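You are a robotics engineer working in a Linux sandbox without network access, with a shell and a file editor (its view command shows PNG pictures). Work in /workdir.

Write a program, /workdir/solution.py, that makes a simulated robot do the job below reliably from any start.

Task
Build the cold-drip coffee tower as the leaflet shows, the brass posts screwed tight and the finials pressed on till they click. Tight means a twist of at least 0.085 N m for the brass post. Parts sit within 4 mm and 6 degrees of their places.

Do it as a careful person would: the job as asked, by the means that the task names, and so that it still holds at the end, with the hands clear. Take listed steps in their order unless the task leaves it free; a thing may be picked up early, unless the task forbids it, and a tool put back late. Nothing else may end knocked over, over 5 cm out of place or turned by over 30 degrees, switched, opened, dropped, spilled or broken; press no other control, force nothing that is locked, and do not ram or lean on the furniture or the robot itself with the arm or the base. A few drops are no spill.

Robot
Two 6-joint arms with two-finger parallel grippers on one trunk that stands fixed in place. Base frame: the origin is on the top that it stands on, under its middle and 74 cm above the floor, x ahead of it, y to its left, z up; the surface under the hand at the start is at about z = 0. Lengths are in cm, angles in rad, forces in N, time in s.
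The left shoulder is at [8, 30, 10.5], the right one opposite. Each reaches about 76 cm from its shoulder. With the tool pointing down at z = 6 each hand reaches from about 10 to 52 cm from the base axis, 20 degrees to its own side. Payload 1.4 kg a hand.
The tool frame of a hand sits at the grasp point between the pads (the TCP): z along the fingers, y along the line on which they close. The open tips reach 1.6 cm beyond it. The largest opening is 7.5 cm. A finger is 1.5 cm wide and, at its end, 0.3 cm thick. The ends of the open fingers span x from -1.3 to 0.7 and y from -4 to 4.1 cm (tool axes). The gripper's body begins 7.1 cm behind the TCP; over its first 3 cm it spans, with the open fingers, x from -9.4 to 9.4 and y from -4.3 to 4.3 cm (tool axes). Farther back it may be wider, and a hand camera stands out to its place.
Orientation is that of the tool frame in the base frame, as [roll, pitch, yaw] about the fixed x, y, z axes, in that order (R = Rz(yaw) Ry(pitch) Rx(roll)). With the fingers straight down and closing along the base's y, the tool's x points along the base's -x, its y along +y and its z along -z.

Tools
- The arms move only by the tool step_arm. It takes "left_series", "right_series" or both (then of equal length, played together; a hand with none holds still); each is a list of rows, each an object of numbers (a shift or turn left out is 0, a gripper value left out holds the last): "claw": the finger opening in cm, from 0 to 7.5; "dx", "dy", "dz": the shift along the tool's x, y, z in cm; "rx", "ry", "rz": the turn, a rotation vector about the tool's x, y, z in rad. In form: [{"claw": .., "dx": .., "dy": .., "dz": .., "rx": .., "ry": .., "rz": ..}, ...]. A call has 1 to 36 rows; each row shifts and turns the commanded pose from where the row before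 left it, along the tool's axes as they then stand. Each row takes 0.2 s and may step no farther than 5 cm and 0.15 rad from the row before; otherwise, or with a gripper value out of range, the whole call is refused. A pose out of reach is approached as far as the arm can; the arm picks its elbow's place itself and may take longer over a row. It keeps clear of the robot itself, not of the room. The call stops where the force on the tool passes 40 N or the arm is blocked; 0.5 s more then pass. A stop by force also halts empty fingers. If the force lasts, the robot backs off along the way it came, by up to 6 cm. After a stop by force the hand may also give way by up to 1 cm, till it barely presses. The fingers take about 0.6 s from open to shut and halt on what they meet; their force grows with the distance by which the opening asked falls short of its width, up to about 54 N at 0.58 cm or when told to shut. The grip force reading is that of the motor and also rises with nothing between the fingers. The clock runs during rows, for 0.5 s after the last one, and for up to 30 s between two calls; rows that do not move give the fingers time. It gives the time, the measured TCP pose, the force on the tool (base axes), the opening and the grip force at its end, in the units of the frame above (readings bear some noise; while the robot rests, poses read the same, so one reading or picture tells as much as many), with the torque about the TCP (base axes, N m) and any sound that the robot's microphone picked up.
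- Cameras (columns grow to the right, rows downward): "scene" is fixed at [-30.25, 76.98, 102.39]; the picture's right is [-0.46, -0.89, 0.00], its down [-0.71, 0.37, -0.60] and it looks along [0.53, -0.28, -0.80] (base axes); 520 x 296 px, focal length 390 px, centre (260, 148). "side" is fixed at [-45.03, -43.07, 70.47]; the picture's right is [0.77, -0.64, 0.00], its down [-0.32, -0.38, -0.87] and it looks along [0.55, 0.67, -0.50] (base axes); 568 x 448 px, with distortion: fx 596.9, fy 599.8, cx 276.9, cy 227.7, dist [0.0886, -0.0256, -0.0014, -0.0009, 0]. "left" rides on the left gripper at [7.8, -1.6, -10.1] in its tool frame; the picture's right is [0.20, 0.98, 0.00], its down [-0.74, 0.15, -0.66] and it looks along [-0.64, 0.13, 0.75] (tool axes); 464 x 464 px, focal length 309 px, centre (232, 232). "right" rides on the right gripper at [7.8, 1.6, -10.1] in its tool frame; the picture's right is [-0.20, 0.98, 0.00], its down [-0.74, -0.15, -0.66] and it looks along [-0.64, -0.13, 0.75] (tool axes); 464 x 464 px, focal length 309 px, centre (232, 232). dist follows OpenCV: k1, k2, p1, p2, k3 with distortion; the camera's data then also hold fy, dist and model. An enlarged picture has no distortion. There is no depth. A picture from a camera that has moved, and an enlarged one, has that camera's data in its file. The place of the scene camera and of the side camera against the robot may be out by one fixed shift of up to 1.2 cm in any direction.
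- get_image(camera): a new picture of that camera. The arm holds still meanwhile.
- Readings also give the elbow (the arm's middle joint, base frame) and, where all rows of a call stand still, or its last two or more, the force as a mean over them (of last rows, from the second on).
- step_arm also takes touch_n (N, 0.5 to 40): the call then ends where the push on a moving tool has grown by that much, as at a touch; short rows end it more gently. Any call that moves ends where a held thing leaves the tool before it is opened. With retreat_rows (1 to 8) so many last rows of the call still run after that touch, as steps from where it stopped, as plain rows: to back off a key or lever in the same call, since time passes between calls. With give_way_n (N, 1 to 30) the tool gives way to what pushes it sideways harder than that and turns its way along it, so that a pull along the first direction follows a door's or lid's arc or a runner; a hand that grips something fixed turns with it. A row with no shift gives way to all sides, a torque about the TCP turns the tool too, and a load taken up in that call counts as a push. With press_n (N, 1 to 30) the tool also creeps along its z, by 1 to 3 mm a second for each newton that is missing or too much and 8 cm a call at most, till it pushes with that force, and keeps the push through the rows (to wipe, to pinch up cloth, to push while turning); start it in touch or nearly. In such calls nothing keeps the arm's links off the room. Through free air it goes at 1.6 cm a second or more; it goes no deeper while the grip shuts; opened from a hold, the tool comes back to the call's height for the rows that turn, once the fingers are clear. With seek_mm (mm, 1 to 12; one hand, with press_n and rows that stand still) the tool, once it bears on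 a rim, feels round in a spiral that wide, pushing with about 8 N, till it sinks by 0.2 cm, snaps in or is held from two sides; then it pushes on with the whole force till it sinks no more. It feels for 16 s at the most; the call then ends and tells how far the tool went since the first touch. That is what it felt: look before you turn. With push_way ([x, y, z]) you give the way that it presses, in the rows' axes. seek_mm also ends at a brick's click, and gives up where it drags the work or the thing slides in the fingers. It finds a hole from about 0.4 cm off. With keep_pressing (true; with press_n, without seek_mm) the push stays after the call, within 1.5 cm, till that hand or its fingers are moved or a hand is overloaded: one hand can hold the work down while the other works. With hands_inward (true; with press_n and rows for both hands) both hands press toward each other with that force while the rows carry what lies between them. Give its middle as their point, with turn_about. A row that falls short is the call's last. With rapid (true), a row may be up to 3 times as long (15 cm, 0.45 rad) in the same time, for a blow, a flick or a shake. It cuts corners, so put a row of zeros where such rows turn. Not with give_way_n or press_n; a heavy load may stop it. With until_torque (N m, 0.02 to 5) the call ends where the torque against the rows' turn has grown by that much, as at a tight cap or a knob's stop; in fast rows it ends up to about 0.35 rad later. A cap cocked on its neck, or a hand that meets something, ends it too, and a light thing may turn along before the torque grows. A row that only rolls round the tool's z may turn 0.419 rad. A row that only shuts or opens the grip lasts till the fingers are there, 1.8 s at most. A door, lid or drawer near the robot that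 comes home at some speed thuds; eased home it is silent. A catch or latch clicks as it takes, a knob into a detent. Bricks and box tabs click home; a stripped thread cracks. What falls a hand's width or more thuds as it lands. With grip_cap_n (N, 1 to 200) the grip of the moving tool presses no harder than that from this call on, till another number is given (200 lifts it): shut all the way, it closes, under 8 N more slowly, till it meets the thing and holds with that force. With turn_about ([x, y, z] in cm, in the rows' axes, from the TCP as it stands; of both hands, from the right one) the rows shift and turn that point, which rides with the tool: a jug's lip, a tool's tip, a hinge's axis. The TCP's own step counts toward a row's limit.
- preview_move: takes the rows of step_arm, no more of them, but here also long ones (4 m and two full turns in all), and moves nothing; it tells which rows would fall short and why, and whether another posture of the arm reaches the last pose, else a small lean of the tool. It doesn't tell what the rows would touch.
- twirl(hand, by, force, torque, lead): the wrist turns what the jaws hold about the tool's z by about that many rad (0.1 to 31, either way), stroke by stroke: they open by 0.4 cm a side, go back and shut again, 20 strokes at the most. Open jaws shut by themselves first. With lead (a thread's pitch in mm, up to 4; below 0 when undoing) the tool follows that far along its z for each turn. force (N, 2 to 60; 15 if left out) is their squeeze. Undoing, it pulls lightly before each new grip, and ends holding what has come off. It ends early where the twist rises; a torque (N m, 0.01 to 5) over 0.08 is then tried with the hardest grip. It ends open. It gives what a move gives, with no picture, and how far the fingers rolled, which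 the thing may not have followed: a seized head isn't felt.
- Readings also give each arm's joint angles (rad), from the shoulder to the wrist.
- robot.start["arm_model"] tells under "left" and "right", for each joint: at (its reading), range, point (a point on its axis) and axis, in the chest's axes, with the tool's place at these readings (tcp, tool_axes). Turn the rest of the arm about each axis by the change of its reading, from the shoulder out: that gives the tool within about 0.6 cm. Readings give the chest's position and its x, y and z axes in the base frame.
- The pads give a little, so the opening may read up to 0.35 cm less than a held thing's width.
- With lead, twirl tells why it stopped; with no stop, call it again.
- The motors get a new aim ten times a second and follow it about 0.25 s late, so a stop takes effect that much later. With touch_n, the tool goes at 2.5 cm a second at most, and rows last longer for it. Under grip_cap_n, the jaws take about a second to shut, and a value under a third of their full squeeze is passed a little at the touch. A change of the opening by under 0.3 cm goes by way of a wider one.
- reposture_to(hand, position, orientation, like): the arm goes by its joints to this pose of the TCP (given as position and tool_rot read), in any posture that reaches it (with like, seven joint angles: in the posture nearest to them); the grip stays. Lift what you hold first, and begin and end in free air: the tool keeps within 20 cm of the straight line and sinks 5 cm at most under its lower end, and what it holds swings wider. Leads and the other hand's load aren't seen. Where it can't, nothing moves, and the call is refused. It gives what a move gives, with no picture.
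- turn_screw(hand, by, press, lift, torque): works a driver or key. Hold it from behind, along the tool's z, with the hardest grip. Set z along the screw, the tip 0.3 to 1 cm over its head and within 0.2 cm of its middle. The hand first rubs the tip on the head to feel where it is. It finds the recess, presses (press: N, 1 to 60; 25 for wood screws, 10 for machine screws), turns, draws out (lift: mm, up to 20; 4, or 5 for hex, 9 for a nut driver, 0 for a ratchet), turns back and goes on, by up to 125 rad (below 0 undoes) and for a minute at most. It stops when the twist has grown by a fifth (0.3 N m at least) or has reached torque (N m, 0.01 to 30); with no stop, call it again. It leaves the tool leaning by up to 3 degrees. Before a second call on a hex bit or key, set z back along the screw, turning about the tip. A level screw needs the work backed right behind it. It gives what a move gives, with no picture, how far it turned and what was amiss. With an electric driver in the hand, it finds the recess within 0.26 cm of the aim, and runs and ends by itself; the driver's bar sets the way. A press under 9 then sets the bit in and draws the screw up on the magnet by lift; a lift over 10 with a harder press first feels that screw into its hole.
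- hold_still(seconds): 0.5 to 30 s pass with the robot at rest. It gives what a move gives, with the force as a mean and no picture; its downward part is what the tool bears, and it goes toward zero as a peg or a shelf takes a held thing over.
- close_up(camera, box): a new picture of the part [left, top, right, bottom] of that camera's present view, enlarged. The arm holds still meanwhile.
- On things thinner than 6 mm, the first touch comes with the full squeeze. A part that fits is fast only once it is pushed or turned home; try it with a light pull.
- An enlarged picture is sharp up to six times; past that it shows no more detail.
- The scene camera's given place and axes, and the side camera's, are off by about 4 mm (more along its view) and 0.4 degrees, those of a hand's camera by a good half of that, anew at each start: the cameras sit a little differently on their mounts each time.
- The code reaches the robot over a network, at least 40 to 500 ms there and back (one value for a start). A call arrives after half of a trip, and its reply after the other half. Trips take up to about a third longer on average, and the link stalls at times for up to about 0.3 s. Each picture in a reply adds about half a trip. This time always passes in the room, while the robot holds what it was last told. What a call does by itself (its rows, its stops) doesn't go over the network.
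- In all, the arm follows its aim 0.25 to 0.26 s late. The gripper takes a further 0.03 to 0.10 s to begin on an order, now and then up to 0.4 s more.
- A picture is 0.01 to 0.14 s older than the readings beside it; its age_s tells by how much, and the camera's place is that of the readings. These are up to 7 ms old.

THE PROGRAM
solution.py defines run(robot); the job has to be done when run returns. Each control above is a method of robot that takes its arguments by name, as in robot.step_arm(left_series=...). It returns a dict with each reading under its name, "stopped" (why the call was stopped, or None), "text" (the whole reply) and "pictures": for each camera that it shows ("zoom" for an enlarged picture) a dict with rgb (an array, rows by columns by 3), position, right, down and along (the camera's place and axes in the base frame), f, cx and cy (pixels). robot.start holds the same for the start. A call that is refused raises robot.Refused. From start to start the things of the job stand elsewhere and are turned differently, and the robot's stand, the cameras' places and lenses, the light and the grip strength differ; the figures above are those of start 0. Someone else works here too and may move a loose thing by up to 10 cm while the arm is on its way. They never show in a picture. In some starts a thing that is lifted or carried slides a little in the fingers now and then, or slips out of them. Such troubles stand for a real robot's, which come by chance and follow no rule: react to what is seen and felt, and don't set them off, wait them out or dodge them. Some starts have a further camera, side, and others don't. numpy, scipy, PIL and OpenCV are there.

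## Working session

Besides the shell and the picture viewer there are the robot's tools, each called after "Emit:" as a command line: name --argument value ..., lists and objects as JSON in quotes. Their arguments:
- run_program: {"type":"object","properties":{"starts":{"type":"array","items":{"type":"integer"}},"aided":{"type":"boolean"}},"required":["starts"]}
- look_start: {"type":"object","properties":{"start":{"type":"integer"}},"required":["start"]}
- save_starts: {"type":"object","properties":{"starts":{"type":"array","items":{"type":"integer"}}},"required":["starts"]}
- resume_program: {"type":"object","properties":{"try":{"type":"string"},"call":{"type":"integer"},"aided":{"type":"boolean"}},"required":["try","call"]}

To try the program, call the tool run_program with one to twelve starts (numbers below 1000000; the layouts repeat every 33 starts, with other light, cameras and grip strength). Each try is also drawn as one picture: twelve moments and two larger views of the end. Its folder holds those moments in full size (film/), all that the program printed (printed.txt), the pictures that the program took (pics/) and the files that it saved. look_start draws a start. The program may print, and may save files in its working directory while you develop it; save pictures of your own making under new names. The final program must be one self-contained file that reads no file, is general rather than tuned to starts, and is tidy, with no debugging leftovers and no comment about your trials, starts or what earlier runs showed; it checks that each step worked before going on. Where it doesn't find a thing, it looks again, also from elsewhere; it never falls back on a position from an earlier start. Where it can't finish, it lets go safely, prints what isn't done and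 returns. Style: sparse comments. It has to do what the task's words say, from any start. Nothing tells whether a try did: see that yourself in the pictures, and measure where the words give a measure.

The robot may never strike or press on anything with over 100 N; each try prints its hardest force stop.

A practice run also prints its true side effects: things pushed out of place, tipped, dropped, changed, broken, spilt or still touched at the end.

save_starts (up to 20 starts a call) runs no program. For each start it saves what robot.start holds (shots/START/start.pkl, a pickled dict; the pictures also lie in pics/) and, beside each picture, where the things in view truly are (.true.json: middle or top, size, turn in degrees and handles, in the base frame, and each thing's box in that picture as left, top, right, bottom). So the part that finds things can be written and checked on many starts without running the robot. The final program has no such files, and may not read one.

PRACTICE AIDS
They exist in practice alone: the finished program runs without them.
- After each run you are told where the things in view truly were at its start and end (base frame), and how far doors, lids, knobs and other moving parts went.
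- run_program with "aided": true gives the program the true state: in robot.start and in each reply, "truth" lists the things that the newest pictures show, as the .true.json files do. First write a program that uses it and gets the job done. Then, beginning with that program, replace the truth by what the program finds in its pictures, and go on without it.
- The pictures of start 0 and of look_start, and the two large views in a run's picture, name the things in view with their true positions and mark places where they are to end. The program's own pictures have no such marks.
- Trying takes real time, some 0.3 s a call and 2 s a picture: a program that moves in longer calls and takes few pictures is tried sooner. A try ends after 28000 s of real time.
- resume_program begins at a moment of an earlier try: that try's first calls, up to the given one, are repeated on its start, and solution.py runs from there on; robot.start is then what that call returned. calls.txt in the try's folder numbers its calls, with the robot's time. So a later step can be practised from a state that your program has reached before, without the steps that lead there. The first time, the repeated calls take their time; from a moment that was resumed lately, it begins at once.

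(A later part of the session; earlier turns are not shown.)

```bash
cd /workdir; cat src/f_bench.py
```

```text
# ---------------------------------------------------------------- the bench

class Trouble(Exception):
    """Something did not go as planned."""


class Blocked(Trouble):
    """A move was stopped."""


class Part(Node):
    """A part that is missing, loose, held or built."""

    def __init__(self, est, kind):
        super().__init__(est, kind, np.eye(4), np.ones(6))
        self.state, self.matched, self.doubts, self.sharpest, self.fits = 'missing', False, 0, np.inf, {}
        self.ray = None  # the one direction from which it has been seen so far
        self.trusted = None  # where it last was for sure
        self.handled, self.width, self.way, self.turned, self.homes = False, 0.0, None, 0.0, []

    def lost(self):
        return self.state == 'missing' and self.trusted is not None

    def fallen(self):
        return self.state == 'loose' and lies(self.pose())

    def least(self):
        """The quality from which an outline counts as this part. Many a corner looks a little like a finial."""
        return 0.55 if self.kind == 'finial' and self.state == 'loose' else 0.42

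    def middle(self):
        return apply(self.pose(), UP * HEIGHT[self.kind] / 2)


LOOSE_KINDS = ['base', 'deck', 'deck', 'collar', 'lid', *GLASSES, 'spreader', 'filter', 'finial', 'finial', 'finial']
ALIKE = {kind: family for family in (GLASSES, ('spreader', 'filter')) for kind in family}
BOLTED = ('base', 'deck')
SLIDE = np.array([0.5, 0.04, 0.5, 1.5 * DEG, 7 * DEG, 1.5 * DEG])


def trial(picture, M, members, others, blocks, sigma=spread(1.5, 0.03, 0.3, 0)):
    """Fits (kind, place) members of a frame near M to one picture, apart from the estimate. Returns outlines and pose."""
    est, picture = Filter(), copy.copy(picture)
    picture.camera = Node(est, 'camera', picture.camera.pose(), np.zeros(6))
    holder = Node(est, 'holder', M, sigma)
    holder.reset(None, M, sigma)
    nodes = [Node(est, kind, at(place), spread(0.05, 0, 0, 0), holder) for kind, place in members]

    def outlines():
        hiding = others + [(node, node.pose()) for node in nodes]
        return [line for line in (Outline(picture, node, hiding, blocks) for node in nodes) if len(line.uv) >= 8]

    return fit_outlines(est, outlines, (est.x.copy(), est.P.copy()), (9, 6, 4, 3) if lies(M) else (4, 3))[0], holder.pose()


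def bolt_yaw(picture, part, others, blocks):
    """The turn of the base or a deck at which its three studs or holes fit best, or None if that is not plain."""
    M, C = part.pose(), picture.camera.pose()
    eye, yaws, scores = C[:3, 3], np.arange(0, 360, 1.5) * DEG, []
    _, _, z0, z1, r, _, _, _ = SHAPES[part.kind][-1]
    if z1 > z0:
        across = unit(np.cross(UP, eye - M[:3, 3]))
        offsets = np.array([s * r * across + z * UP for s in (1, -1) for z in np.linspace(z0 + 0.15, z1 - 0.15, 4)])
        way = np.tile(UP, (8, 1))
    else:
        offsets, way = np.c_[circle(r, 8), np.full(8, z1)], np.c_[circle(1, 8)[:, ::-1] * [-1, 1], np.zeros(8)]
    X = (M[:3, 3] + 5.5 * np.c_[np.cos(yaws), np.sin(yaws), 0 * yaws][:, None] + offsets).reshape(-1, 3)
    uv = picture.project(X, C)[0]
    along = picture.project(X + 0.01 * np.tile(way, (len(yaws), 1)), C)[0] - uv
    seen = picture.inside(uv) & unhidden(X, eye, blocks, 0.2)
    for other, N in others:
        if other is not part:
            seen &= ~hidden_by(other.kind, apply(inverse(N), X), apply(inverse(N), eye))
    x, y = np.clip(uv, 0, picture.size - 1).astype(int).T
    strength = np.where(seen, picture.edge_maps(1)[direction_bin(along[:, ::-1] * [-1, 1]), y, x], 0)
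    scores = strength.reshape(3, -1, 8).mean(2).sum(0)
    best = np.argmax(scores)
    rival = scores[np.abs(wrap(yaws[:len(scores)] - yaws[best], 120 * DEG)) > 12 * DEG].max()
    return yaws[best] if scores[best] > max(0.9, 1.5 * rival) else None


def slides(picture, part, blocks):
    """Motions between the fingers, in the tool's frame, after which a held part's outline lies well on edges."""
    M, tool = part.relative(), part.parent.pose()
    C = inverse(tool) @ picture.camera.pose()
    eye = apply(inverse(M), C[:3, 3])
    X, way = outline(part.kind, eye, norm(eye), 0.25)
    shown = ~hidden_by(part.kind, X, eye) & unhidden(apply(tool @ M, X), picture.camera.position(), blocks, 0.1)
    X, way, scale = X[shown], way[shown], 2 ** int(np.log2(picture.focal[0] / 130))
    steps = np.array(list(itertools.product(np.arange(-3.3, 1, 0.15), np.arange(-0.9, 1, 0.15))))
    shifts, maps, found = steps @ [M[:3, 2], np.cross(M[:3, 2], (0, 1, 0))], picture.edge_maps(scale), []
    for angle in np.arange(-24, 25, 2) * DEG:
        turn = about(PINCH, (0, angle, 0))
        here, ahead = (picture.project(apply(turn @ M, points), C)[0] for points in (X, X + 0.01 * way))
        uv = picture.project(apply(turn @ M, X) + shifts[:, None], C)[0]
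        x, y = np.moveaxis(np.clip(uv / scale, 0, np.array(maps.shape[:0:-1]) - 1).astype(int), -1, 0)
        seen = ((uv > 0) & (uv < picture.size)).all(-1)
        strength = maps[direction_bin((ahead - here)[:, ::-1] * [-1, 1]), y, x] * seen
        scores = strength.sum(1) / np.maximum(seen.sum(1), 0.6 * len(X) + 1) - 0.01 * norm(steps, axis=1)
        found.append((scores.max(), at(shifts[np.argmax(scores)]) @ turn))
    return [max(found[k:k + 5], key=lambda pair: pair[0])[1] for k in range(0, len(found), 5)]


class Bench:
    """What is known of the robot and the things, and the ways to move and to look."""

    def __init__(self, robot):
        self.robot, self.est = robot, Filter()
        self.arms = {side: Arm(self.est, side, robot.start) for side in SIDES}
        self.parts = [Part(self.est, kind) for kind in LOOSE_KINDS + [kind for kind, _ in RACK]]
        self.rack, self.base = Part(self.est, 'rack'), self.parts[0]
        self.in_rack = dict(zip(self.parts[len(LOOSE_KINDS):], RACK))
        self.cameras, self.views, self.table, self.rests, self.decoys, self.clicked = {}, {}, {}, [], [], False
        for name, data in robot.start['pictures'].items():
            self.add_camera(name, data)
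        self.unseen, self.rng = np.ones(len(SPOTS)), np.random.default_rng(0)
        self.daring = 0  # how much of the safety margins is given up because no way was found
        self.known_free = [(x, 30 * s) for x in (-14, 6) for s in (1, -1)]
        self.known_free += [p for arm in self.arms.values() for p in arm.foot[:2] + circle(6, 8)]
        self.known_free += [p for arm in self.arms.values() for p in arm.position()[:2] + circle(4, 8)]

    def add_camera(self, name, data):
        if name in SIDES:
            local, sigma = inverse(self.arms[name].reading) @ camera_pose(data), [0.15, 0.15, 0.3, 0.005, 0.004, 0.004]
        else:
            local, sigma = camera_pose(data), spread(0.9, 0.9, 0.4, 0.4)
        self.cameras[name] = Node(self.est, 'camera', local, sigma, self.arms.get(name))
        self.views[name] = Picture(self.cameras[name], data)

    def known(self):
        return [part for part in self.parts if part.state != 'missing']

    def missing(self):
        return [part for part in self.parts if part.state == 'missing']

    def blocks(self):
        return [piece for arm in self.arms.values() for piece in arm.blocks()] + [(block, np.eye(4)) for block in MAST]

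    def other(self, arm):
        return self.arms['left' if arm.side == 'right' else 'right']

    # -------- moving

    def space(self, arm, without=(), alone=False, spare=0.06, coming=()):
        """What the arm has to keep clear of; if alone, the other arm is taken to have made way."""
        things = [part for part in self.parts + [self.rack] if part.state in ('loose', 'built') or part.lost() and not part.handled]
        points = [apply(part.pose(), SURFACE[part.kind]) for part in things if part not in without]
        other = self.other(arm)
        robot = robot_points(zip(LINK_BLOCKS[:3], links(other.side, FOLDED)) if alone else other.blocks())
        fence = ConvexHull(self.known_free).equations
        return Space(arm, np.vstack([*points, *self.rests, *coming, PLATES]), robot, fence, spare, self.daring)

    def ground(self):
        """The height to travel above, since things may have been moved or not yet found."""
        return max([CRUISE] + [HEIGHT[part.kind] + STANDS_AT.get(part.kind, 0) for part in self.missing()])

    def call(self, name, **arguments):
        try:
            reply = getattr(self.robot, name)(**arguments)
        except self.robot.Refused as refusal:
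            for arm in self.arms.values():
                arm.lose_command()
            raise Blocked(f'a move was refused: {refusal}') from refusal
        self.clicked |= any('heard' in line and ('snap' in line or 'click' in line) for line in reply['text'].splitlines())
        for arm in self.arms.values():
            arm.read(reply)
        return reply

    def play(self, arm, path, step=4.3, turn=0.135, claw=None, free=True, rest=0, **options):
        """Moves through the joint angles of path. Returns why it was stopped, if that was asked for by options."""
        rows = arm.rows(paced(arm.side, [arm.q] + list(path), step, turn)) + [{'dx': 0.0}] * rest
        if claw is not None:
            rows[0]['claw'] = float(claw)
        for chunk in np.array_split(np.array(rows), (len(rows) + 35) // 36):
            reply = self.call('step_arm', **{arm.side + '_series': list(chunk)}, **options)
            if reply['stopped'] or 'out of reach' in reply['text']:
                arm.lose_command()
                arm.refused += [arm.q] * ('would meet' in reply['text'])
                self.check_load(arm, 'left the tool' in reply['text'])
                if options and reply['stopped']:
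                    return reply['stopped']
                raise Blocked(f'the {arm.side} arm was stopped: {reply["stopped"] or "out of reach"}')
        self.check_load(arm)
        if free and norm(arm.force) < 12:
            arm.learn_command()
        return None

    def check_load(self, arm, gone=False):
        part = arm.load
        if not part or arm.width > 0.6 * part.width and not gone:
            return
        if part.kind in ('brass', 'black') and abs(arm.width - 0.75) < 0.15:
            part.local, part.width = part.local @ at(-3.6 * UP), arm.width
            part.loosen(2 * SLIDE, at(PINCH))
            raise Trouble(f'the {part.kind} post hangs by its pin')
        arm.load, part.trusted = None, at(part.middle() * [1, 1, 0])
        self.lose(part)
        raise Trouble(f'the {part.kind} slipped out of the fingers')

    def claw(self, arm, opening, force=None):
        reply = self.call('step_arm', **{arm.side + '_series': [{'claw': float(opening)}]}, **({'grip_cap_n': force} if force else {}))
        if reply['stopped'] or 'out of reach' in reply['text']:
            arm.lose_command()

    def follow(self, arm, poses, step=1.5, turn=0.1, **options):
        """Moves the tool through true poses, on straight lines."""
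        path, A = [], arm.pose()
        for B in poses:
            count = int(max(norm((B - A)[:3, 3]) / step, norm(rotvec(A[:3, :3].T @ B[:3, :3])) / turn) * 2) + 1
            path += [arm.aim(between(A, B, u)) for u in np.linspace(0, 1, count + 1)[1:]]
            A = B
        if any(q is None or slack(q) < -0.01 for q in path):
            raise Trouble(f'a pose is out of the {arm.side} arm\'s reach')
        return self.play(arm, [np.array(path)], step, turn, **options)

    def go(self, arm, goal, opening=None):
        """Moves to the joint angles goal by a clear way."""
        load = arm.load and (arm.load.kind, arm.load.relative())
        path = self.space(arm).route(goal, opening or arm.width, load, self.ground())
        if path is None:
            raise Trouble(f'no clear way for the {arm.side} arm')
        if opening and opening < arm.width - 1:
            self.claw(arm, opening)
        self.play(arm, path[1:], claw=opening)

    def make_way(self, arm, points):
        """Parks the arm away from these points, unless it is well away from them."""
        def room(q):
            return tree.query(space.body(q), distance_upper_bound=18)[0].min().clip(0, 18)

        space, tree = self.space(arm), KDTree(points)
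        present = room(arm.q)
        if present > 12:
            return
        goals = [(room(q), q) for q in PARKS if space.clearance(q, arm.width, None, self.ground()) > ROOMY]
        goals = [(travel(q, arm.q) - 5 * np.log1p(gap), q) for gap, q in goals if gap > 1.1 * present]
        for _, q in sorted(goals, key=lambda goal: goal[0])[:4]:
            with contextlib.suppress(Trouble):
                return self.go(arm, q)

    # -------- looking

    def snap(self, name, box=None):
        if box is None:
            return self.robot.get_image(camera=name)['pictures'][name]
        return self.robot.close_up(camera=name, box=[int(round(edge)) for edge in box])['pictures']['zoom']

    def look(self, arm, points=None):
        """Looks with a hand's camera, at all that it sees or closely at these points."""
        box = None
        if points is not None:
            view = self.views[arm.side]
            uv = np.clip(view.project(points)[0], 0, view.size)
            size = np.clip(np.ptp(uv, axis=0).max(), view.size.min() / 2.5, view.size.min())
            corner = np.clip((uv.min(0) + uv.max(0) - size) / 2, 0, view.size - size)
            box = np.r_[corner, corner + size] if size < 0.8 * view.size.min() else None
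        data = self.snap(arm.side, box)
        if arm.side not in self.cameras:
            self.add_camera(arm.side, data)
        lines = self.study(arm.side, data, wary=True)
        if lines is None:  # a stretched arm may still be swaying
            self.call('hold_still', seconds=3)
            lines = self.study(arm.side, self.snap(arm.side, box))
        return lines

    def overview(self, name, weights):
        """Looks over the table in enlarged pictures of a fixed camera."""
        view = self.views[name]
        uv, depth = view.project(SPOTS + 2 * UP)
        wanted = view.inside(uv, 0) & (weights > 0.05 * weights.max()) & (depth > 10)
        if not wanted.any():
            return
        size = view.size / np.clip(np.median(depth[wanted]) / view.focal[0] / 0.14, 1.5, 4)
        low, high = np.maximum(uv[wanted].min(0) - 12, 0), np.minimum(uv[wanted].max(0) + 12, view.size)
        low = np.minimum(low, view.size - size)
        edges = [np.linspace(a, max(a, b - n), int(max(b - a - n, 0) / (n - 3) + 1.8)) for a, b, n in zip(low, high, size)]
        boxes = [np.r_[corner, corner + size] for corner in map(np.array, itertools.product(*edges))]
        tiles = [self.snap(name, box) for box in boxes if ((uv[wanted] > box[:2]) & (uv[wanted] < box[2:])).all(1).any()]
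        if tiles:
            self.study(name, stitched(tiles))

    def study(self, name, data, wary=False):
        """Corrects the estimate by a picture and finds in it what is missing or has moved. Returns the outlines by part.

        If wary, a picture that mostly goes against what is known is left unused, and the result is None.
< truncated lines 288-318 >
...ain) and part.doubts]
        if wanted:
            self.discover(name, picture, wanted, blocks)
        for part in self.known():
            if part.state == 'loose' and part.doubts > 1:
                self.lose(part)
            elif part.state == 'loose' and part.matched and (part.kind in ALIKE or part.kind in BOLTED) and not part.fallen():
                self.identify(picture, part, blocks)
        return {line.part: line for line in lines}

    def notice_slide(self, picture, part, blocks):
        """Lets a held part have slid in the fingers if that fits the picture better."""
        def suppose(move, share):
            self.est.x, self.est.P, part.local = x.copy(), P.copy(), move @ local
            part.loosen(share * SLIDE, at(PINCH))

        def fit(move, share):
            suppose(move, share)
            lines = track(self.est, [(picture, part)], self.known(), blocks)
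            return sum(line.quality * min(len(line.uv) / (0.7 * expected + 1), 1) for line in lines)

        x, P, local, still = self.est.x, self.est.P, part.local, np.eye(4)
        expected = len(Outline(picture, part, self.all_but([part]), blocks).uv)
        options = [(fit(still, 0) + 0.1, still, 0), (fit(still, 1), still, 1)]
        suppose(still, 0)
        if options[0][0] < 0.85 and expected > 20:
            axis = np.cross(part.relative()[:3, 2], (0, 1, 0))
            sags = [about(PINCH, axis * angle * DEG) for angle in (-7, -3, 3, 7) if part.kind == 'deck']
            options += [(fit(move, 0.5) - 0.03, move, 0.5) for move in slides(picture, part, blocks) + sags]
        suppose(*max(options, key=lambda option: option[0])[1:])

    def trust(self, part):
        """Takes a part to be where it seems, and the room round it to be free."""
        part.ray, part.trusted = None, part.pose()
        self.known_free += list(part.middle()[:2] + circle(max(RADIUS[part.kind], 4), 8))

    def doubt(self, part):
        if any(other.matched for other in self.in_rack):
            self.in_rack.pop(part, None)
        part.doubts += part.state == 'loose'
        if part.doubts > 1:
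            self.lose(part)

    def sure_of(self, camera):
        J = camera.jacobian()[3:]
        return np.trace(J @ self.est.P @ J.T) < (1.5 * DEG) ** 2

    def lose(self, part):
        for member in self.in_rack if part in self.in_rack else [part]:
            member.state, member.doubts, member.sharpest, member.way = 'missing', 0, np.inf, None
            if member.lost():
                member.reset(None, member.trusted, np.zeros(6))
        self.unseen = np.maximum(self.unseen, 1 if part.lost() and part.ray is None else 0.3)

    def discover(self, name, picture, wanted, blocks):
        """Looks for these parts in a picture, and notes which spots of the table it shows."""
        eye, (uv, depth) = picture.camera.position(), picture.project(SPOTS)
        shown = picture.inside(uv, 12) & (depth > 5) & REACHED
        shown[shown] = unhidden(SPOTS[shown], eye, blocks, 1.0)
        tints = tint(picture.smooth[tuple(uv[shown].astype(int).T[::-1])])
        tints = tints[(np.abs(tints[:, :2] - (0.08, -0.25)) < 0.15).all(1)]
        if len(tints) > 15:
            self.table[name] = np.median(tints, 0)
        if name not in self.table:
            return
        scan, found = Scan(picture, blocks, self.table[name]), []
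        for finder in (self.find_rack, self.find_standing, self.find_lying):
            found += finder(scan, [part for part in wanted if part not in found], blocks)
        for part in found:
            part.matched, part.doubts = True, 0
        if found:
            track(self.est, [(picture, part) for part in found], self.known(), blocks, search=False)
        self.unseen[shown] *= 0.6
        shown &= picture.inside(uv, 3 * picture.focal[0] / np.maximum(depth[:, None], 5))
        shown[shown] = unhidden(SPOTS[shown], eye, blocks, 2.5)
        for part, M in self.all_but([part for part in wanted if part not in found]):
            shown[shown] = ~hidden_by(part.kind, apply(inverse(M), SPOTS[shown]), apply(inverse(M), eye), -1.0)
        self.unseen[shown] *= np.interp(norm(SPOTS[shown] - eye, axis=1) / picture.focal[0], (0.15, 0.3), (0.12, 1))

    def all_but(self, parts):
        return [(part, part.pose()) for part in self.known() if part not in parts]

    def find_rack(self, scan, wanted, blocks):
        racked = [part for part in self.in_rack if part in wanted]
        members = [self.in_rack[part] for part in racked]
        for M in scan.rack_poses(members) if racked else []:
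            lines, M = trial(scan.picture, M, members, self.all_but(wanted), blocks, spread(1.5, 0.03, 0.3, 5))
            if sum(line.quality > 0.6 for line in lines) >= max(0.55 * len(members), 1):
                self.rack.reset(None, M, spread(3, 0.03, 0.2, 5))
                self.rack.state = 'loose'
                for part in racked:
                    part.reset(self.rack, at(self.in_rack[part][1]), spread(0.08, 0.04, 0.6, 0))
                    part.state, part.ray = 'loose', unit(part.middle() - scan.picture.camera.position())
                    if len(racked) > 2:
                        self.trust(part)
                return racked
        return []

    def find_standing(self, scan, wanted, blocks):
        guesses, singles = [], [part for part in wanted if part not in self.in_rack]
        for kind in {kind for part in singles for kind in ALIKE.get(part.kind, [part.kind])}:
            handled = any(part.handled for part in singles if part.kind == kind)
            poses, sigma = standing(STANDS_AT.get(kind, 0) / (1 + handled)), spread(1.5, 0.6 if handled else 0.03, 0.3, 0)
            guesses += [(kind, sigma, *peak) for peak in peaks(scan.scores(kind, poses), poses, 7 if kind == 'finial' else 4)]
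        return self.adopt(scan.picture, guesses, wanted, blocks)

    def find_lying(self, scan, wanted, blocks):
        guesses = []
        for part in wanted:
            if part.trusted is not None and part.kind in LYING and part not in self.in_rack and (part.lost() or part.fallen()):
                poses, cells = lying(part.kind), REACHED & (norm((SPOTS - part.middle())[:, :2], axis=1) < 32)
                guesses += [(part.kind, spread(1.5, 0.4, 3, 6), *peak) for peak in peaks(scan.scores(part.kind, poses, cells), poses, 8)]
        return self.adopt(scan.picture, guesses, wanted, blocks)

    def adopt(self, picture, guesses, wanted, blocks):
        """Gives the (kind, uncertainty, score, pose) guesses that hold up to wanted parts. Returns those parts."""
        def fitted(kind, M, sigma):
            lines, M = trial(picture, M, [(kind, (0, 0, 0))], self.all_but(wanted), blocks, sigma)
            return sum(line.quality for line in lines if len(line.uv) > 0.55 * line.whole), M

        sightings, found = [], []
        for kind, sigma, score, peak in guesses:
            quality, M = fitted(kind, peak, sigma)
            quality -= 0.08 * min(sum(norm(M[:3, 3] - decoy) < 2 for decoy in self.decoys), 2)
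            if quality > 0.58 and quality + score > 1.13 or quality > 0.68 and lies(M):
                sightings.append((quality + score + (kind in BOLTED), kind, M, sigma))
        for _, kind, M, sigma in sorted(sightings, key=lambda sighting: -sighting[0]):
            fitting = [part for part in wanted if part not in self.in_rack and kind in ALIKE.get(part.kind, [part.kind])]
            taken = any(norm((N - M)[:2, 3]) < RADIUS[kind] + RADIUS[part.kind] - 0.5
                        for part, N in self.all_but(wanted) if part.state == 'loose')
            if fitting and not taken and fitted(kind, M, sigma)[0]:
                part = min(fitting, key=lambda part: norm((part.pose() - M)[:2, 3]) if part.lost() or part.doubts else 12 + (part.kind != kind))
                if part.state == 'missing' or norm((part.pose() - M)[:2, 3]) < 15:
                    part.reset(None, M @ at((0, 0, 0), yaw_of(part.pose())), sigma * [2, 2, 1, 1, 1, 1])
                    part.state, part.sharpest, part.fits, part.way = 'loose', np.inf, {kind: 1e-3}, None
                    part.ray = unit(part.middle() - picture.camera.position())
                    self.relabel(part)
                    found.append(part)
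                    wanted = [other for other in wanted if other is not part]
        return found

    def identify(self, picture, part, blocks):
        """Tells parts that look alike apart, and finds the turn of studs and holes, in the sharpest picture so far."""
        coarseness = max(norm(part.middle() - picture.camera.position()) / picture.focal[0], 0.06)
        if coarseness > 0.8 * part.sharpest:
            return
        others = self.all_but([part])
        if part.kind in BOLTED:
            yaw = bolt_yaw(picture, part, others, blocks) if coarseness < 0.2 else None
            if yaw is not None:
                turn = wrap(yaw - yaw_of(part.pose()), 120 * DEG)
                if part.sharpest == np.inf or abs(turn) > 3 * DEG:
                    part.reset(None, part.pose() @ at((0, 0, 0), turn), spread(1, 0.03, 0.3, 2.5))
                    track(self.est, [(picture, part)], self.known(), blocks, search=False)
                part.sharpest = coarseness
            return
        fits = {kind: trial(picture, part.pose(), [(kind, (0, 0, 0))], others, blocks)[0] for kind in ALIKE[part.kind]}
        if all(lines and len(lines[0].uv) > 0.7 * lines[0].whole for lines in fits.values()):
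            part.sharpest, part.fits = coarseness, {kind: lines[0].quality / coarseness for kind, lines in fits.items()}
            self.relabel(part)

    def relabel(self, part):
        family = [other for other in self.parts if other.kind in ALIKE.get(part.kind, ()) and other.state in ('loose', 'missing')]
        kinds = [other.kind for other in family]
        gains = [[other.fits.get(kind, 0) for kind in kinds] for other in family]
        for other, k in zip(family, linear_sum_assignment(gains, maximize=True)[1] if family else []):
            if other.kind != kinds[k]:
                other.kind = kinds[k]
                other.loosen(spread(0.5, 0, 0, 0))

    def likely(self):
        """How likely a missing part is at each spot of the table."""
        def near(parts, reach):
            around = np.array([part.position()[:2] for part in parts] or [(35, 0)])
            weights = REACHED * (np.exp(-(norm(SPOTS[:, None, :2] - around, axis=2).min(1) / reach) ** 2) + 0.01)
            return weights / weights.sum()

        weights = sum(near([part], 14) if part.lost() else near(self.known(), 22) for part in self.missing() or [self.base])
        for part in self.known():
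            weights *= norm((SPOTS - part.position())[:, :2], axis=1) > RADIUS[part.kind] + 2 * (part in self.in_rack) + 1
        return 200 * weights * self.unseen

    def peek(self, arms, points, weights, farthest=60, ray=None):
        """Takes a hand's camera to where it sees most of the weighted points, though not along the ray, and looks."""
        def gain(arm, space, q, blocks):
            frames = space.frames(q)
            C = frames[6] @ self.cameras[arm.side].relative()
            uv, depth = self.views[arm.side].project(points, C)
            distance = norm(points - C[:3, 3], axis=1)
            shown = self.views[arm.side].inside(uv, 30) & (depth > 13) & (distance < farthest)
            if ray is not None:
                shown &= norm(unit(points - C[:3, 3]) - ray, axis=1) > 0.3
            if blocks is None:
                shown &= uv[:, 1] < 0.62 * self.views[arm.side].size[1]
            else:
                shown[shown] = unhidden(points[shown], C[:3, 3], arm_blocks(arm.side, frames, arm.width) + blocks, 0.6)
            return weights[shown] @ (1.4 - distance[shown] / farthest) / (1 + 0.1 * travel(q, arm.q))

        choices, ground, weights = [], self.ground(), np.ones(len(points)) if weights is None else weights
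        high = np.clip(points[:, 2].mean() / 25, 0, 1)
        for arm in arms:
            space, goals = self.space(arm), []
            for a, r, z, turn, lean in self.rng.uniform((-2, 17, 12, -1.4, -0.1), (2, 36, 30 + 14 * high, 1.4, 0.6 + high / 2), (500, 5)):
                goals.append(space.aim(hand_pose(arm.foot * [1, 1, 0] + rz(a) @ (r, 0, z), a + turn, lean)))
            goals = sorted((q for q in goals if q is not None), key=lambda q: -gain(arm, space, q, None))
            clear = itertools.islice((q for q in goals if space.clearance(q, arm.width, None, ground) > ROOMY + 0.5), 8)
            blocks = self.other(arm).blocks() + [(block, np.eye(4)) for block in MAST]
            choices += [(gain(arm, space, q, blocks), arm, q) for q in clear]
        for _, arm, q in sorted(choices, key=lambda choice: -choice[0])[:4]:
            try:
                self.go(arm, q)
            except Trouble:
                continue
            return self.look(arm)
        return {}

    def free_arms(self):
        return [arm for arm in self.arms.values() if not arm.load]

    def verify(self, part):
        """Looks at a part that was seen only once from other directions, and drops it if it is not there."""
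        for _ in range(2):
            if part.state == 'loose' and part.ray is not None:
                self.peek(self.free_arms(), apply(part.pose(), SURFACE[part.kind][::7]), None, 60, part.ray)
        if part.state == 'loose' and part.ray is not None:
            self.decoys.append(part.position())
            self.lose(part)

    def search(self, done, patience=26):
        """Looks from one place after another till done(). Tells whether it came to that."""
        fixed = [name for name in self.cameras if name not in SIDES]
        for attempt in range(patience + 1):
            for part in self.parts:
                self.verify(part)
            if done() or attempt == patience:
                return done()
            if attempt % 6 == 4:
                self.overview(fixed[(attempt // 6 + 1) % len(fixed)], self.likely())
            else:
                self.peek(self.free_arms(), SPOTS, self.likely())

    def survey(self):
        """Finds all the parts and learns the errors of both arms."""
        for arm in self.arms.values():
            self.play(arm, [arm.q - (0, 0.22, 0, 0, 0, 0)], claw=OPEN)
        for name in self.cameras:
            if name not in SIDES and len(self.known()) < 10:
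                self.overview(name, REACHED * (SPOTS[:, 0] < 66))
        for arm in self.arms.values():
            self.look(arm)
        for _ in range(2):
            for arm in self.arms.values():
                known, spots = [part.middle() for part in self.known()], self.likely() * bool(self.missing())
                self.peek([arm], np.vstack([SPOTS] + known), np.r_[spots, np.full(len(known), 0.3 if self.sure_of(arm) else 5)], 70)
        self.search(lambda: not self.missing(), 14)
```

```bash
cd /workdir; cat src/g_grip.py src/e_plan.py
```

```text
# ---------------------------------------------------------------- grips and places

# the height of the fingertips over the part's bottom, and its width between them
GRIPS = {
    'brass': (6.4, 1.7), 'black': (6.4, 1.7), 'valve': (7.55, 0.98), 'finial': (0.45, 1.8), 'filter': (2.85, 1.08),
    'collar': (0.8, 5.6), 'spreader': (0.8, 4.8), 'lid': (0.8, 5.8), 'beaker': (6.2, 5.6), 'narrow': (3.7, 4.8),
    'wide': (4.3, 5.8), 'deck': (0.15, 5.2),
}
# heights over the seat: where the part enters something, where it is let go, where it is free; and how far the fingers open
SEATS = {
    'brass': ([0.82], 0, 6.7, 1.6), 'beaker': ([1.15], 0, 14.0, 0.9), 'collar': ([0.7], 0, 7.3, 0.9),
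    'deck': ([2.6], 0, 4.6, 2.0), 'narrow': ([1.55], 0, 5.0, 1.6), 'filter': ([4.8], 0.8, 6.6, 0.6),
    'spreader': ([0.7], 0, 2.8, 1.4), 'black': ([1.6], 0, 6.0, 1.4), 'finial': ([1.2], 0.2, 3.3, 1.4),
    'wide': ([1.62], 0, 5.0, 1.4), 'valve': ([1.7], 0, 7.9, 1.4), 'lid': ([3.2, 0.7], 0, 4.8, 1.4),
}
# how far from its bottom a lying part is held
WAISTS = {'brass': 6.2, 'black': 6.2, 'valve': 8.25, 'finial': 1.2, 'filter': 3.15, 'beaker': 4.6, 'narrow': 4.2, 'wide': 4.5}
TIPS = [(-0.6, 0, 1.6), (0.7, 0, 1.6)]
LEANS = np.array([-32, -24, -16, -8, 0, 4, 10, 16, 22, 28, 34, 40, 45, 50, 56]) * DEG
HEADINGS = np.arange(0, 360, 6) * DEG
HOVER, THREAD, TOUCH, LAG, TIGHT = 0.45, 0.33, 8, 0.4, 2.5
FIRM = 0.16  # N m: the twist that is asked for, and the joints' friction on top of it
# where a part is tried, one after the other: ahead of its seat, to the left of it, and turned
SHIFTS = np.array([(0, 0, 0), (0, 0, 0), (0.15, 0, 0.025), (-0.15, 0, -0.025), (0.08, 0.14, -0.025), (0.08, -0.14, 0.025),
                   (0.3, 0, 0), (-0.3, 0, 0)])
# how much too far ahead these appear in the fingers
BEYOND = {'narrow': 0.06, 'filter': 0.13, 'wide': 0.04, 'collar': -0.04, 'lid': -0.05}


def grip_of(kind, lean, side=0):
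    """The tool's pose in the frame of the part. A deck is held by its rim and its middle hole, on either side."""
    M = hand_pose((0, 0, 0), 0, lean)
    return at((-apply(M, PINCH)[0], 4.5 * side, GRIPS[kind][0] - apply(M, TIPS)[:, 2].min())) @ M


def grips_of(kind):
    if kind == 'deck':
        return [(lean, grip_of(kind, lean, side)) for lean in LEANS[LEANS >= 0] for side in (1, -1)]
    return [(lean, grip_of(kind, lean)) for lean in LEANS]


def lying_grips(kind):
    """The grips on a part that lies with its top ahead of the hand or behind it."""
    grips = []
    for lean, tilt in itertools.product(np.array([-44, -34, -20, 0, 20, 32, 42, 50]) * DEG, (LYING[kind], -LYING[kind])):
        rest, M = frame(ry(tilt), UP * lift_of(kind, abs(tilt))), hand_pose((0, 0, 0), 0, lean)
        x, _, z = apply(rest, UP * WAISTS[kind])
        if kind != 'filter' or -85 * DEG < lean + tilt < 125 * DEG:  # else the fingers meet its disc
            grips.append((lean, inverse(rest) @ at((x - apply(M, PINCH)[0], 0, max(0.4 * z, z - 1.2) - apply(M, TIPS)[:, 2].min())) @ M))
    return grips


def levelled(grip):
    return frame(rz(-heading_of(grip))) @ grip


class Place:
    """Where a part rests, given in a parent's frame, and the way up from there. A lying part's top points to yaw."""

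    def __init__(self, kind, parent, offset, way=None, tilt=0.0, yaw=None):
        self.kind, self.parent, self.offset, self.tilt, self.yaw = kind, parent, np.array(offset, float), tilt, yaw
        self.entries, self.floor, self.top, gap = self.way = way or SEATS[kind]
        self.opening, self.plumb, self.lift = min(GRIPS[kind][1] + gap, OPEN), self.entries[0] + HOVER + 0.1, lift_of(kind, tilt)

    def point(self):
        M = self.parent.pose() if self.parent else np.eye(4)
        mouth = apply(M, self.offset + UP * (0 if self.tilt else self.entries[-1]))
        return np.r_[mouth[:2], max(apply(M, self.offset)[2], self.lift)]

    def headings(self, grip, wanted):
        return wanted if self.yaw is None else np.array([self.yaw + np.pi * (levelled(grip)[0, 2] < 0)])

    def holding(self, point, heading, grip):
        """The pose of the tool that holds the part at that point."""
        grip = levelled(grip)
        return frame(rz(heading) @ ry(np.copysign(self.tilt, grip[0, 2])), point) @ grip

    def heights(self):
        stages = np.linspace(self.floor, self.plumb, int(self.plumb / 2) + 2), np.linspace(self.plumb, self.top, int(self.top / 2) + 2)
        return np.r_[stages[0], stages[1][1:]]


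def open_way(kind, z, depth):
    """The way up from a place that is not on the tower."""
    return [depth], 0, max(CRUISE + ROOMY - z, HEIGHT[kind] - GRIPS[kind][0] + ROOMY), 2.4


def place_of(part):
    M = part.pose()
    if lies(M):
        return Place(part.kind, part, (0, 0, 0), open_way(part.kind, 0, 0.3), tilt_of(M), np.arctan2(M[1, 2], M[0, 2]))
    depth = 1.7 if RADIUS[part.kind] < 1 and M[2, 3] > 0.5 else 0.3
    return Place(part.kind, part, (0, 0, 0), part.way or open_way(part.kind, M[2, 3], depth))


class Station:
    """One way for a hand to hold a part at a place and to rise from it."""

    def __init__(self, space, place, heading, grip, point=None, whim=0.0):
        self.space, self.arm, self.place, self.grip, self.heights = space, space.arm, place, grip, place.heights()
        self.heading, self.point = place.headings(grip, [heading])[0], place.point() if point is None else point
        point, M = self.point, place.holding(self.point, self.heading, grip)
        self.way, self.cost = space.column(M, point, self.heights, place.plumb), np.inf
        if self.way:
            self.poses, self.top = [pose for pose, _ in self.way], self.way[-1][1]
            q = self.way[0][1]
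            self.leeway = min(leeway(q) for height, (_, q) in zip(self.heights, self.way) if height <= place.plumb)
            self.flaws = (self.leeway < 0.08) + 2 * sum(any(travel(q, bad) < 0.25 for _, q in self.way) for bad in self.arm.refused)
            self.cost = (5 * max(0.2 - self.leeway, 0) + 0.25 * (q[4] ** 2 + q[5] ** 2) + (norm((point - self.arm.foot)[:2]) / 50) ** 2
                         + norm(rotvec(M[:3, :3].T @ self.poses[-1][:3, :3])) + TIGHT * self.flaws + whim)
            if place.kind == 'finial' and place.way is SEATS['finial']:
                self.cost += 20 * max(0.06 - slack(pushing(q, space.frames(q), point, 18)), 0)

    def rooms(self):
        rooms = []
        for height, (_, q) in zip(self.heights, self.way or []):
            load = (self.place.kind, inverse(self.grip)) if height > self.place.plumb + 0.5 else None
            rooms.append(self.space.clearance(q, self.place.opening, load))
            if rooms[-1] < -0.1:
                break
        return np.array(rooms or [-1])

    def price(self):
        """The cost, with that of passing close to things."""
        least, short = self.rooms.min(), np.maximum(1.4 - self.rooms, 0) ** 2
        return self.cost + 2 * short.mean() + 2 * short.max() + TIGHT * (least < 0.3) if least > 0.05 else np.inf

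    def pose_at(self, height):
        k = np.interp(height, self.heights, range(len(self.heights)))
        return between(self.poses[int(k)], self.poses[int(np.ceil(k))], k % 1)

    def tight(self):
        return self.flaws > 0 or self.rooms.min() < 0.3


def stations(space, place, grip, headings, whim):
    """Those that are in reach, by their number among the headings."""
    point, headings = place.point(), place.headings(grip, headings)
    facing = (np.abs(wrap(headings - bearing(space.side, point))) < 2.3) & (norm(point - space.arm.foot) < 80)
    found = {k: Station(space, place, headings[k], grip, point, whim()) for k in np.flatnonzero(facing)}
    return {k: station for k, station in found.items() if station.way}


def best_of(group, limit=np.inf):
    """The station with the least price, if that is under the limit."""
    best = None
    for station in sorted(group, key=lambda station: station.cost):
        if station.cost < limit and station.price < limit:
            best, limit = station, station.price
    return best


def best_pair(options):
    """Of (extra cost, stations to take at, stations to set down at) options, the cheapest two stations, or None."""
    best, least = None, np.inf
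    options = [(extra + min(s.cost for s in starts), extra, starts, ends) for extra, starts, ends in options if starts and ends]
    for bound, extra, starts, ends in sorted(options, key=lambda option: option[0] + min(s.cost for s in option[3])):
        end = best_of(ends, least - bound)
        start = end and best_of(starts, least - extra - end.price)
        if start:
            best, least = (start, end), extra + start.price + end.price
    return best


# ---------------------------------------------------------------- keeping clear

def surface(kind):
    rings = []
    for x, y, z0, z1, r0, r1, bore, _ in SHAPES[kind]:
        wall = [(r0 + (r1 - r0) * u, z0 + (z1 - z0) * u) for u in np.linspace(0, 1, int(z1 - z0 + 1.9))]
        top = [(r, z1) for r in np.arange(bore, r1 - 0.2, 1.3)]
        rings += [np.c_[[x, y] + circle(r, n), np.full(n, z)] for r, z in wall + top for n in [int(6 * r + 5)]]
    return np.vstack(rings)


def hull_of(kind):
    return Block([(*p, z) for s in SHAPES[kind] for z in s[2:4] for p in s[:2] + circle(s[4] * 1.02, 16)])


SURFACE, HULL = {kind: surface(kind) for kind in SHAPES}, {kind: hull_of(kind) for kind in SHAPES}
PLATES = np.array([(x, y * s, 0.5) for x in range(2, 10) for y in range(20, 41) for s in (1, -1)], float)
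MAST_BALLS = np.array([(*p, z, 0.9) for r, z in ((4.7, 1), (4.7, 2.5), (4.7, 4), (3.6, 6), (2.6, 8)) for p in circle(r, 22)]
                      + [(*p, 3.0) for p in np.linspace((1, 0, 8), (-16, 0, 55), 40)] + [(*p, 2.5) for p in MAST[2].samples])
PROBES = np.array([(0, 0, 8), (9, 0, -11), (-9, 0, -7), (0, 7, 0), (0, -7, 0)], float)
FOLDED = np.array([0, -0.15, -0.85, 1.25, 0, 0])
PARKS = [np.array([swing, *fold, 0, 0]) for swing in np.arange(-105, 106, 15) * DEG
         for fold in (FOLDED[1:4], (-0.2, -0.2, 1.4), (-0.3, 0.15, 1.4), (-0.6, 0.2, 1.3))]
ROOMY, FAR, CRUISE = 1.8, 5.0, 7.4
FINGER_BALLS = np.array([(-0.3, 0.1, -1.15, 2.25), (-5.9, 1.75, -5.95, 2.35), (-0.3, 1.5, -5.6, 2.3)])
FOOT_LINE, UPPER_LINE = np.linspace((0, -7.1, -6.7), (0, 7.1, -6.7), 8), np.linspace((-0.6, 0, -0.4), (-3.3, 0, 26), 14)


def room_to_self(side, q, width):
    """How far the hand is from where the robot stops it short of its own foot and upper arm."""
    frames, finger = links(side, q), FINGER_BALLS + (0, width / 2, 0, 0)
    balls = np.vstack([finger, finger * (1, -1, 1, 1), (8.8, -1.9 * SIDES[side], -10.7, 2.35)])
    own = np.vstack([foot_of(side) + FOOT_LINE, apply(frames[1], UPPER_LINE)])
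    gaps = norm(apply(frames[6], balls[:, :3])[:, None] - own, axis=2) - balls[:, 3:]
    return min(gaps[:, :len(FOOT_LINE)].min() - 3.4, gaps[:, len(FOOT_LINE):].min() - 4.25)


def robot_points(blocks):
    return np.vstack([apply(M, block.samples) for block, M in blocks])


class Space:
    """What one arm has to keep clear of: the things, the table, the rest of the robot and the fence."""

    def __init__(self, arm, things, robot, fence, spare, daring):
        self.arm, self.side, self.spare = arm, arm.side, spare
        self.fence, self.daring = fence - (0, 0, daring), daring
        self.points = np.vstack([things, robot, MAST_BALLS[:, :3]])
        self.radii = np.r_[np.zeros(len(things)), np.full(len(robot), 2.0), MAST_BALLS[:, 3]]
        self.squares = (self.points ** 2).sum(1)
        self.stand, self.offsets = arm.errors(links(arm.side, arm.q))
        self.to_arm = inverse(self.stand)

    def frames(self, q):
        return [self.stand @ M for M in links(self.side, q + self.offsets)]

    def aim(self, M):
        q = joints_for(self.side, self.to_arm @ M)
        return None if q is None or leeway(q - self.offsets) < self.spare else q - self.offsets

    def body(self, q):
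        """Points on the moving pieces of the arm."""
        pieces = arm_blocks(self.side, self.frames(q), OPEN)
        return robot_points(pieces[:-4] + pieces[-3:])

    def rooms(self, q, width, load=None, ground=0.0):
        """How far the arm and its load, a (kind, pose in the tool's frame), are from things, fence and ground."""
        frames = self.frames(q)
        pieces = arm_blocks(self.side, frames, width)
        hand = pieces[:-4] + ([(HULL[load[0]], frames[6] @ load[1])] if load else [])
        pieces, least = hand + pieces[-3:], min(room_to_self(self.side, q, width) - 0.3 + 0.2 * self.daring, FAR)
        corners = [apply(M, block.corners) for block, M in pieces]
        beyond = (np.vstack(corners)[:, :2] @ self.fence[:, :2].T + self.fence[:, 2]).max()
        centres = np.array([M[:3, :3] @ block.centre + M[:3, 3] for block, M in pieces])
        squares = self.squares - 2 * centres @ self.points.T + (centres ** 2).sum(1)[:, None]
        for k, (block, M) in enumerate(pieces):
            near = np.flatnonzero(squares[k] < (block.radius + least + 3) ** 2)
            if len(near):
                least = min(least, (block.distance((self.points[near] - M[:3, 3]) @ M[:3, :3]) - self.radii[near]).min())
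        if load:
            own = np.vstack([self.arm.foot - np.outer(range(-2, 10, 2), UP), apply(frames[1], np.outer(range(4, 28, 3), UP))])
            least = min(least, HULL[load[0]].distance(apply(inverse(hand[-1][1]), own)).min() - 5)
        return np.array([least, 6.5 - beyond, np.vstack(corners[:-3] + corners[-1:])[:, 2].min() - ground])

    def clearance(self, *posture):
        return self.rooms(*posture).min()

    def column(self, M, pivot, heights, plumb):
        """Tool poses and joint angles straight up from M. Above plumb the tool may lean about pivot to stay in reach."""
        way, lean = [], 0.0
        for height in heights:
            while (q := self.aim(pose := raised(about(pivot, -lean * M[:3, 1]) @ M, height))) is None:
                lean += 3 * DEG
                if height <= plumb or lean > 40 * DEG:
                    return None
            way.append((pose, q))
        return way

    def route(self, goal, width, load=None, ground=0.0):
        """A clear path from where the arm stands, as a list of joint angles, or None."""
        def probes(q):
            return apply(links(self.side, q)[6], PROBES)

        def gap(a, b):
            return norm(a - b, axis=-1).max(-1)

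        def spare(q):
            if leeway(q) < min(leeway(start) - 0.02, 0) or any(travel(q, bad) < berth for bad, berth in refused):
                return -1
            needed = np.full(3, ROOMY)
            for rooms, p in ends:
                away = gap(probes(q), p)
                needed = np.minimum(needed, np.maximum(rooms + 0.15 * away, np.minimum(rooms + (0.6 * away, 0, 0), 0.4)) - 0.3)
            return (self.rooms(q, width, load, ground) - needed).min()

        def free(a, b):
            length = sum(itertools.starmap(gap, itertools.pairwise(probes(q) for q in np.linspace(a, b, 5)))) + 1e-6
            if length > 8 and spare((a + b) / 2) < 0:
                return False
            u = 0.5 / length
            while u < 1:
                room = spare(a + u * (b - a))
                if room < 0:
                    return False
                u += (room + 0.9) / length
            return True

        def shortened(path):
            for i, j in sorted(itertools.combinations(range(len(path)), 2), key=lambda pair: pair[0] - pair[1]):
                if j > i + 1 and free(path[i], path[j]):
                    return shortened(path[:i + 1] + path[j:])
            return path

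        start = self.arm.q
        refused = [(bad, min(0.2, 0.8 * travel(start, bad), 0.8 * travel(goal, bad))) for bad in self.arm.refused]
        ends = [(self.rooms(q, width, load, ground), probes(q)) for q in (start, goal)]
        if ends[1][0][0] < 0:
            return None
        if free(start, goal):
            return [start, goal]
        rng, trees = np.random.default_rng(0), [[[start]], [[goal]]]
        for turn in range(700):
            tree, other = trees[turn % 2], trees[1 - turn % 2]
            stem = tree[rng.integers(len(tree))] if turn % 3 else [start + rng.random() * (goal - start)]
            q = self.near(stem[-1], rng, 3 + 14 * rng.random())
            if q is None or spare(q) < 0.2:
                continue
            stem = min(tree, key=lambda path: travel(path[-1], q))
            if free(stem[-1], q):
                tree.append(stem + [q])
                link = min(other, key=lambda path: travel(path[-1], q))
                if free(q, link[-1]):
                    path = tree[-1] + link[::-1]
                    return shortened(path[::-1] if turn % 2 else path)
        return None

    def near(self, q, rng, distance):
        """A random pose near that of q, mostly higher up and nearer to the foot."""
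        M = self.frames(q)[6]
        inward = unit((self.arm.foot - M[:3, 3]) * [1, 1, 0])
        shift = distance * (0.55 * rng.normal(size=3) + 0.6 * UP + 0.3 * inward)
        M = at(shift) @ about(M[:3, 3], UP * rng.normal() * distance * 0.025) @ M
        way = self.column(about(M[:3, 3], M[:3, 1] * rng.normal() * distance * 0.015) @ M, M[:3, 3], [0], -1)
        return way and way[0][1]


def leeway(q):
    """How far the joints are from their limits, from a stretched arm and from postures where two axes fall in line."""
    pitch = q[1] + q[2]
    wrist = 2 + UPPER_ARM * np.sin(q[1]) + FOREARM @ (np.cos(pitch), 0, np.sin(pitch)) + WRIST * np.cos(pitch + q[3])
    return min(slack(q), (wrist - 5.8) / 20, 1.41 - abs(q[4]), 0.7 * (q[2] + 1.23))


def travel(a, b):
    return norm((a - b) * [1.3, 1.3, 1, 0.7, 0.6, 0.5])


def paced(side, path, step, turn):
    """Joint angles, one for each row, at most step cm and turn rad apart and slower where a leg begins and ends.

    Each leg of the path is given by its end or by all of its points."""
    rows, last = [], path[0]
    for leg in path[1:]:
        leg = np.vstack([last, leg]) if np.ndim(leg) == 2 else np.linspace(last, leg, 9)
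        poses = [links(side, q)[6] for q in leg]
        steps = [max(norm(B[:3, 3] - A[:3, 3]) / step, norm(rotvec(A[:3, :3].T @ B[:3, :3])) / turn, 1e-6)
                 for A, B in itertools.pairwise(poses)]
        total = sum(steps)
        shares = np.r_[0.5, np.ones(int(total)), 0.5, 0.2] if total > 0.6 else np.ones(1)
        marks = np.cumsum(shares) / shares.sum() * total
        rows += list(np.array([np.interp(marks, np.r_[0, np.cumsum(steps)], angles) for angles in leg.T]).T)
        last = leg[-1]
    return rows
```

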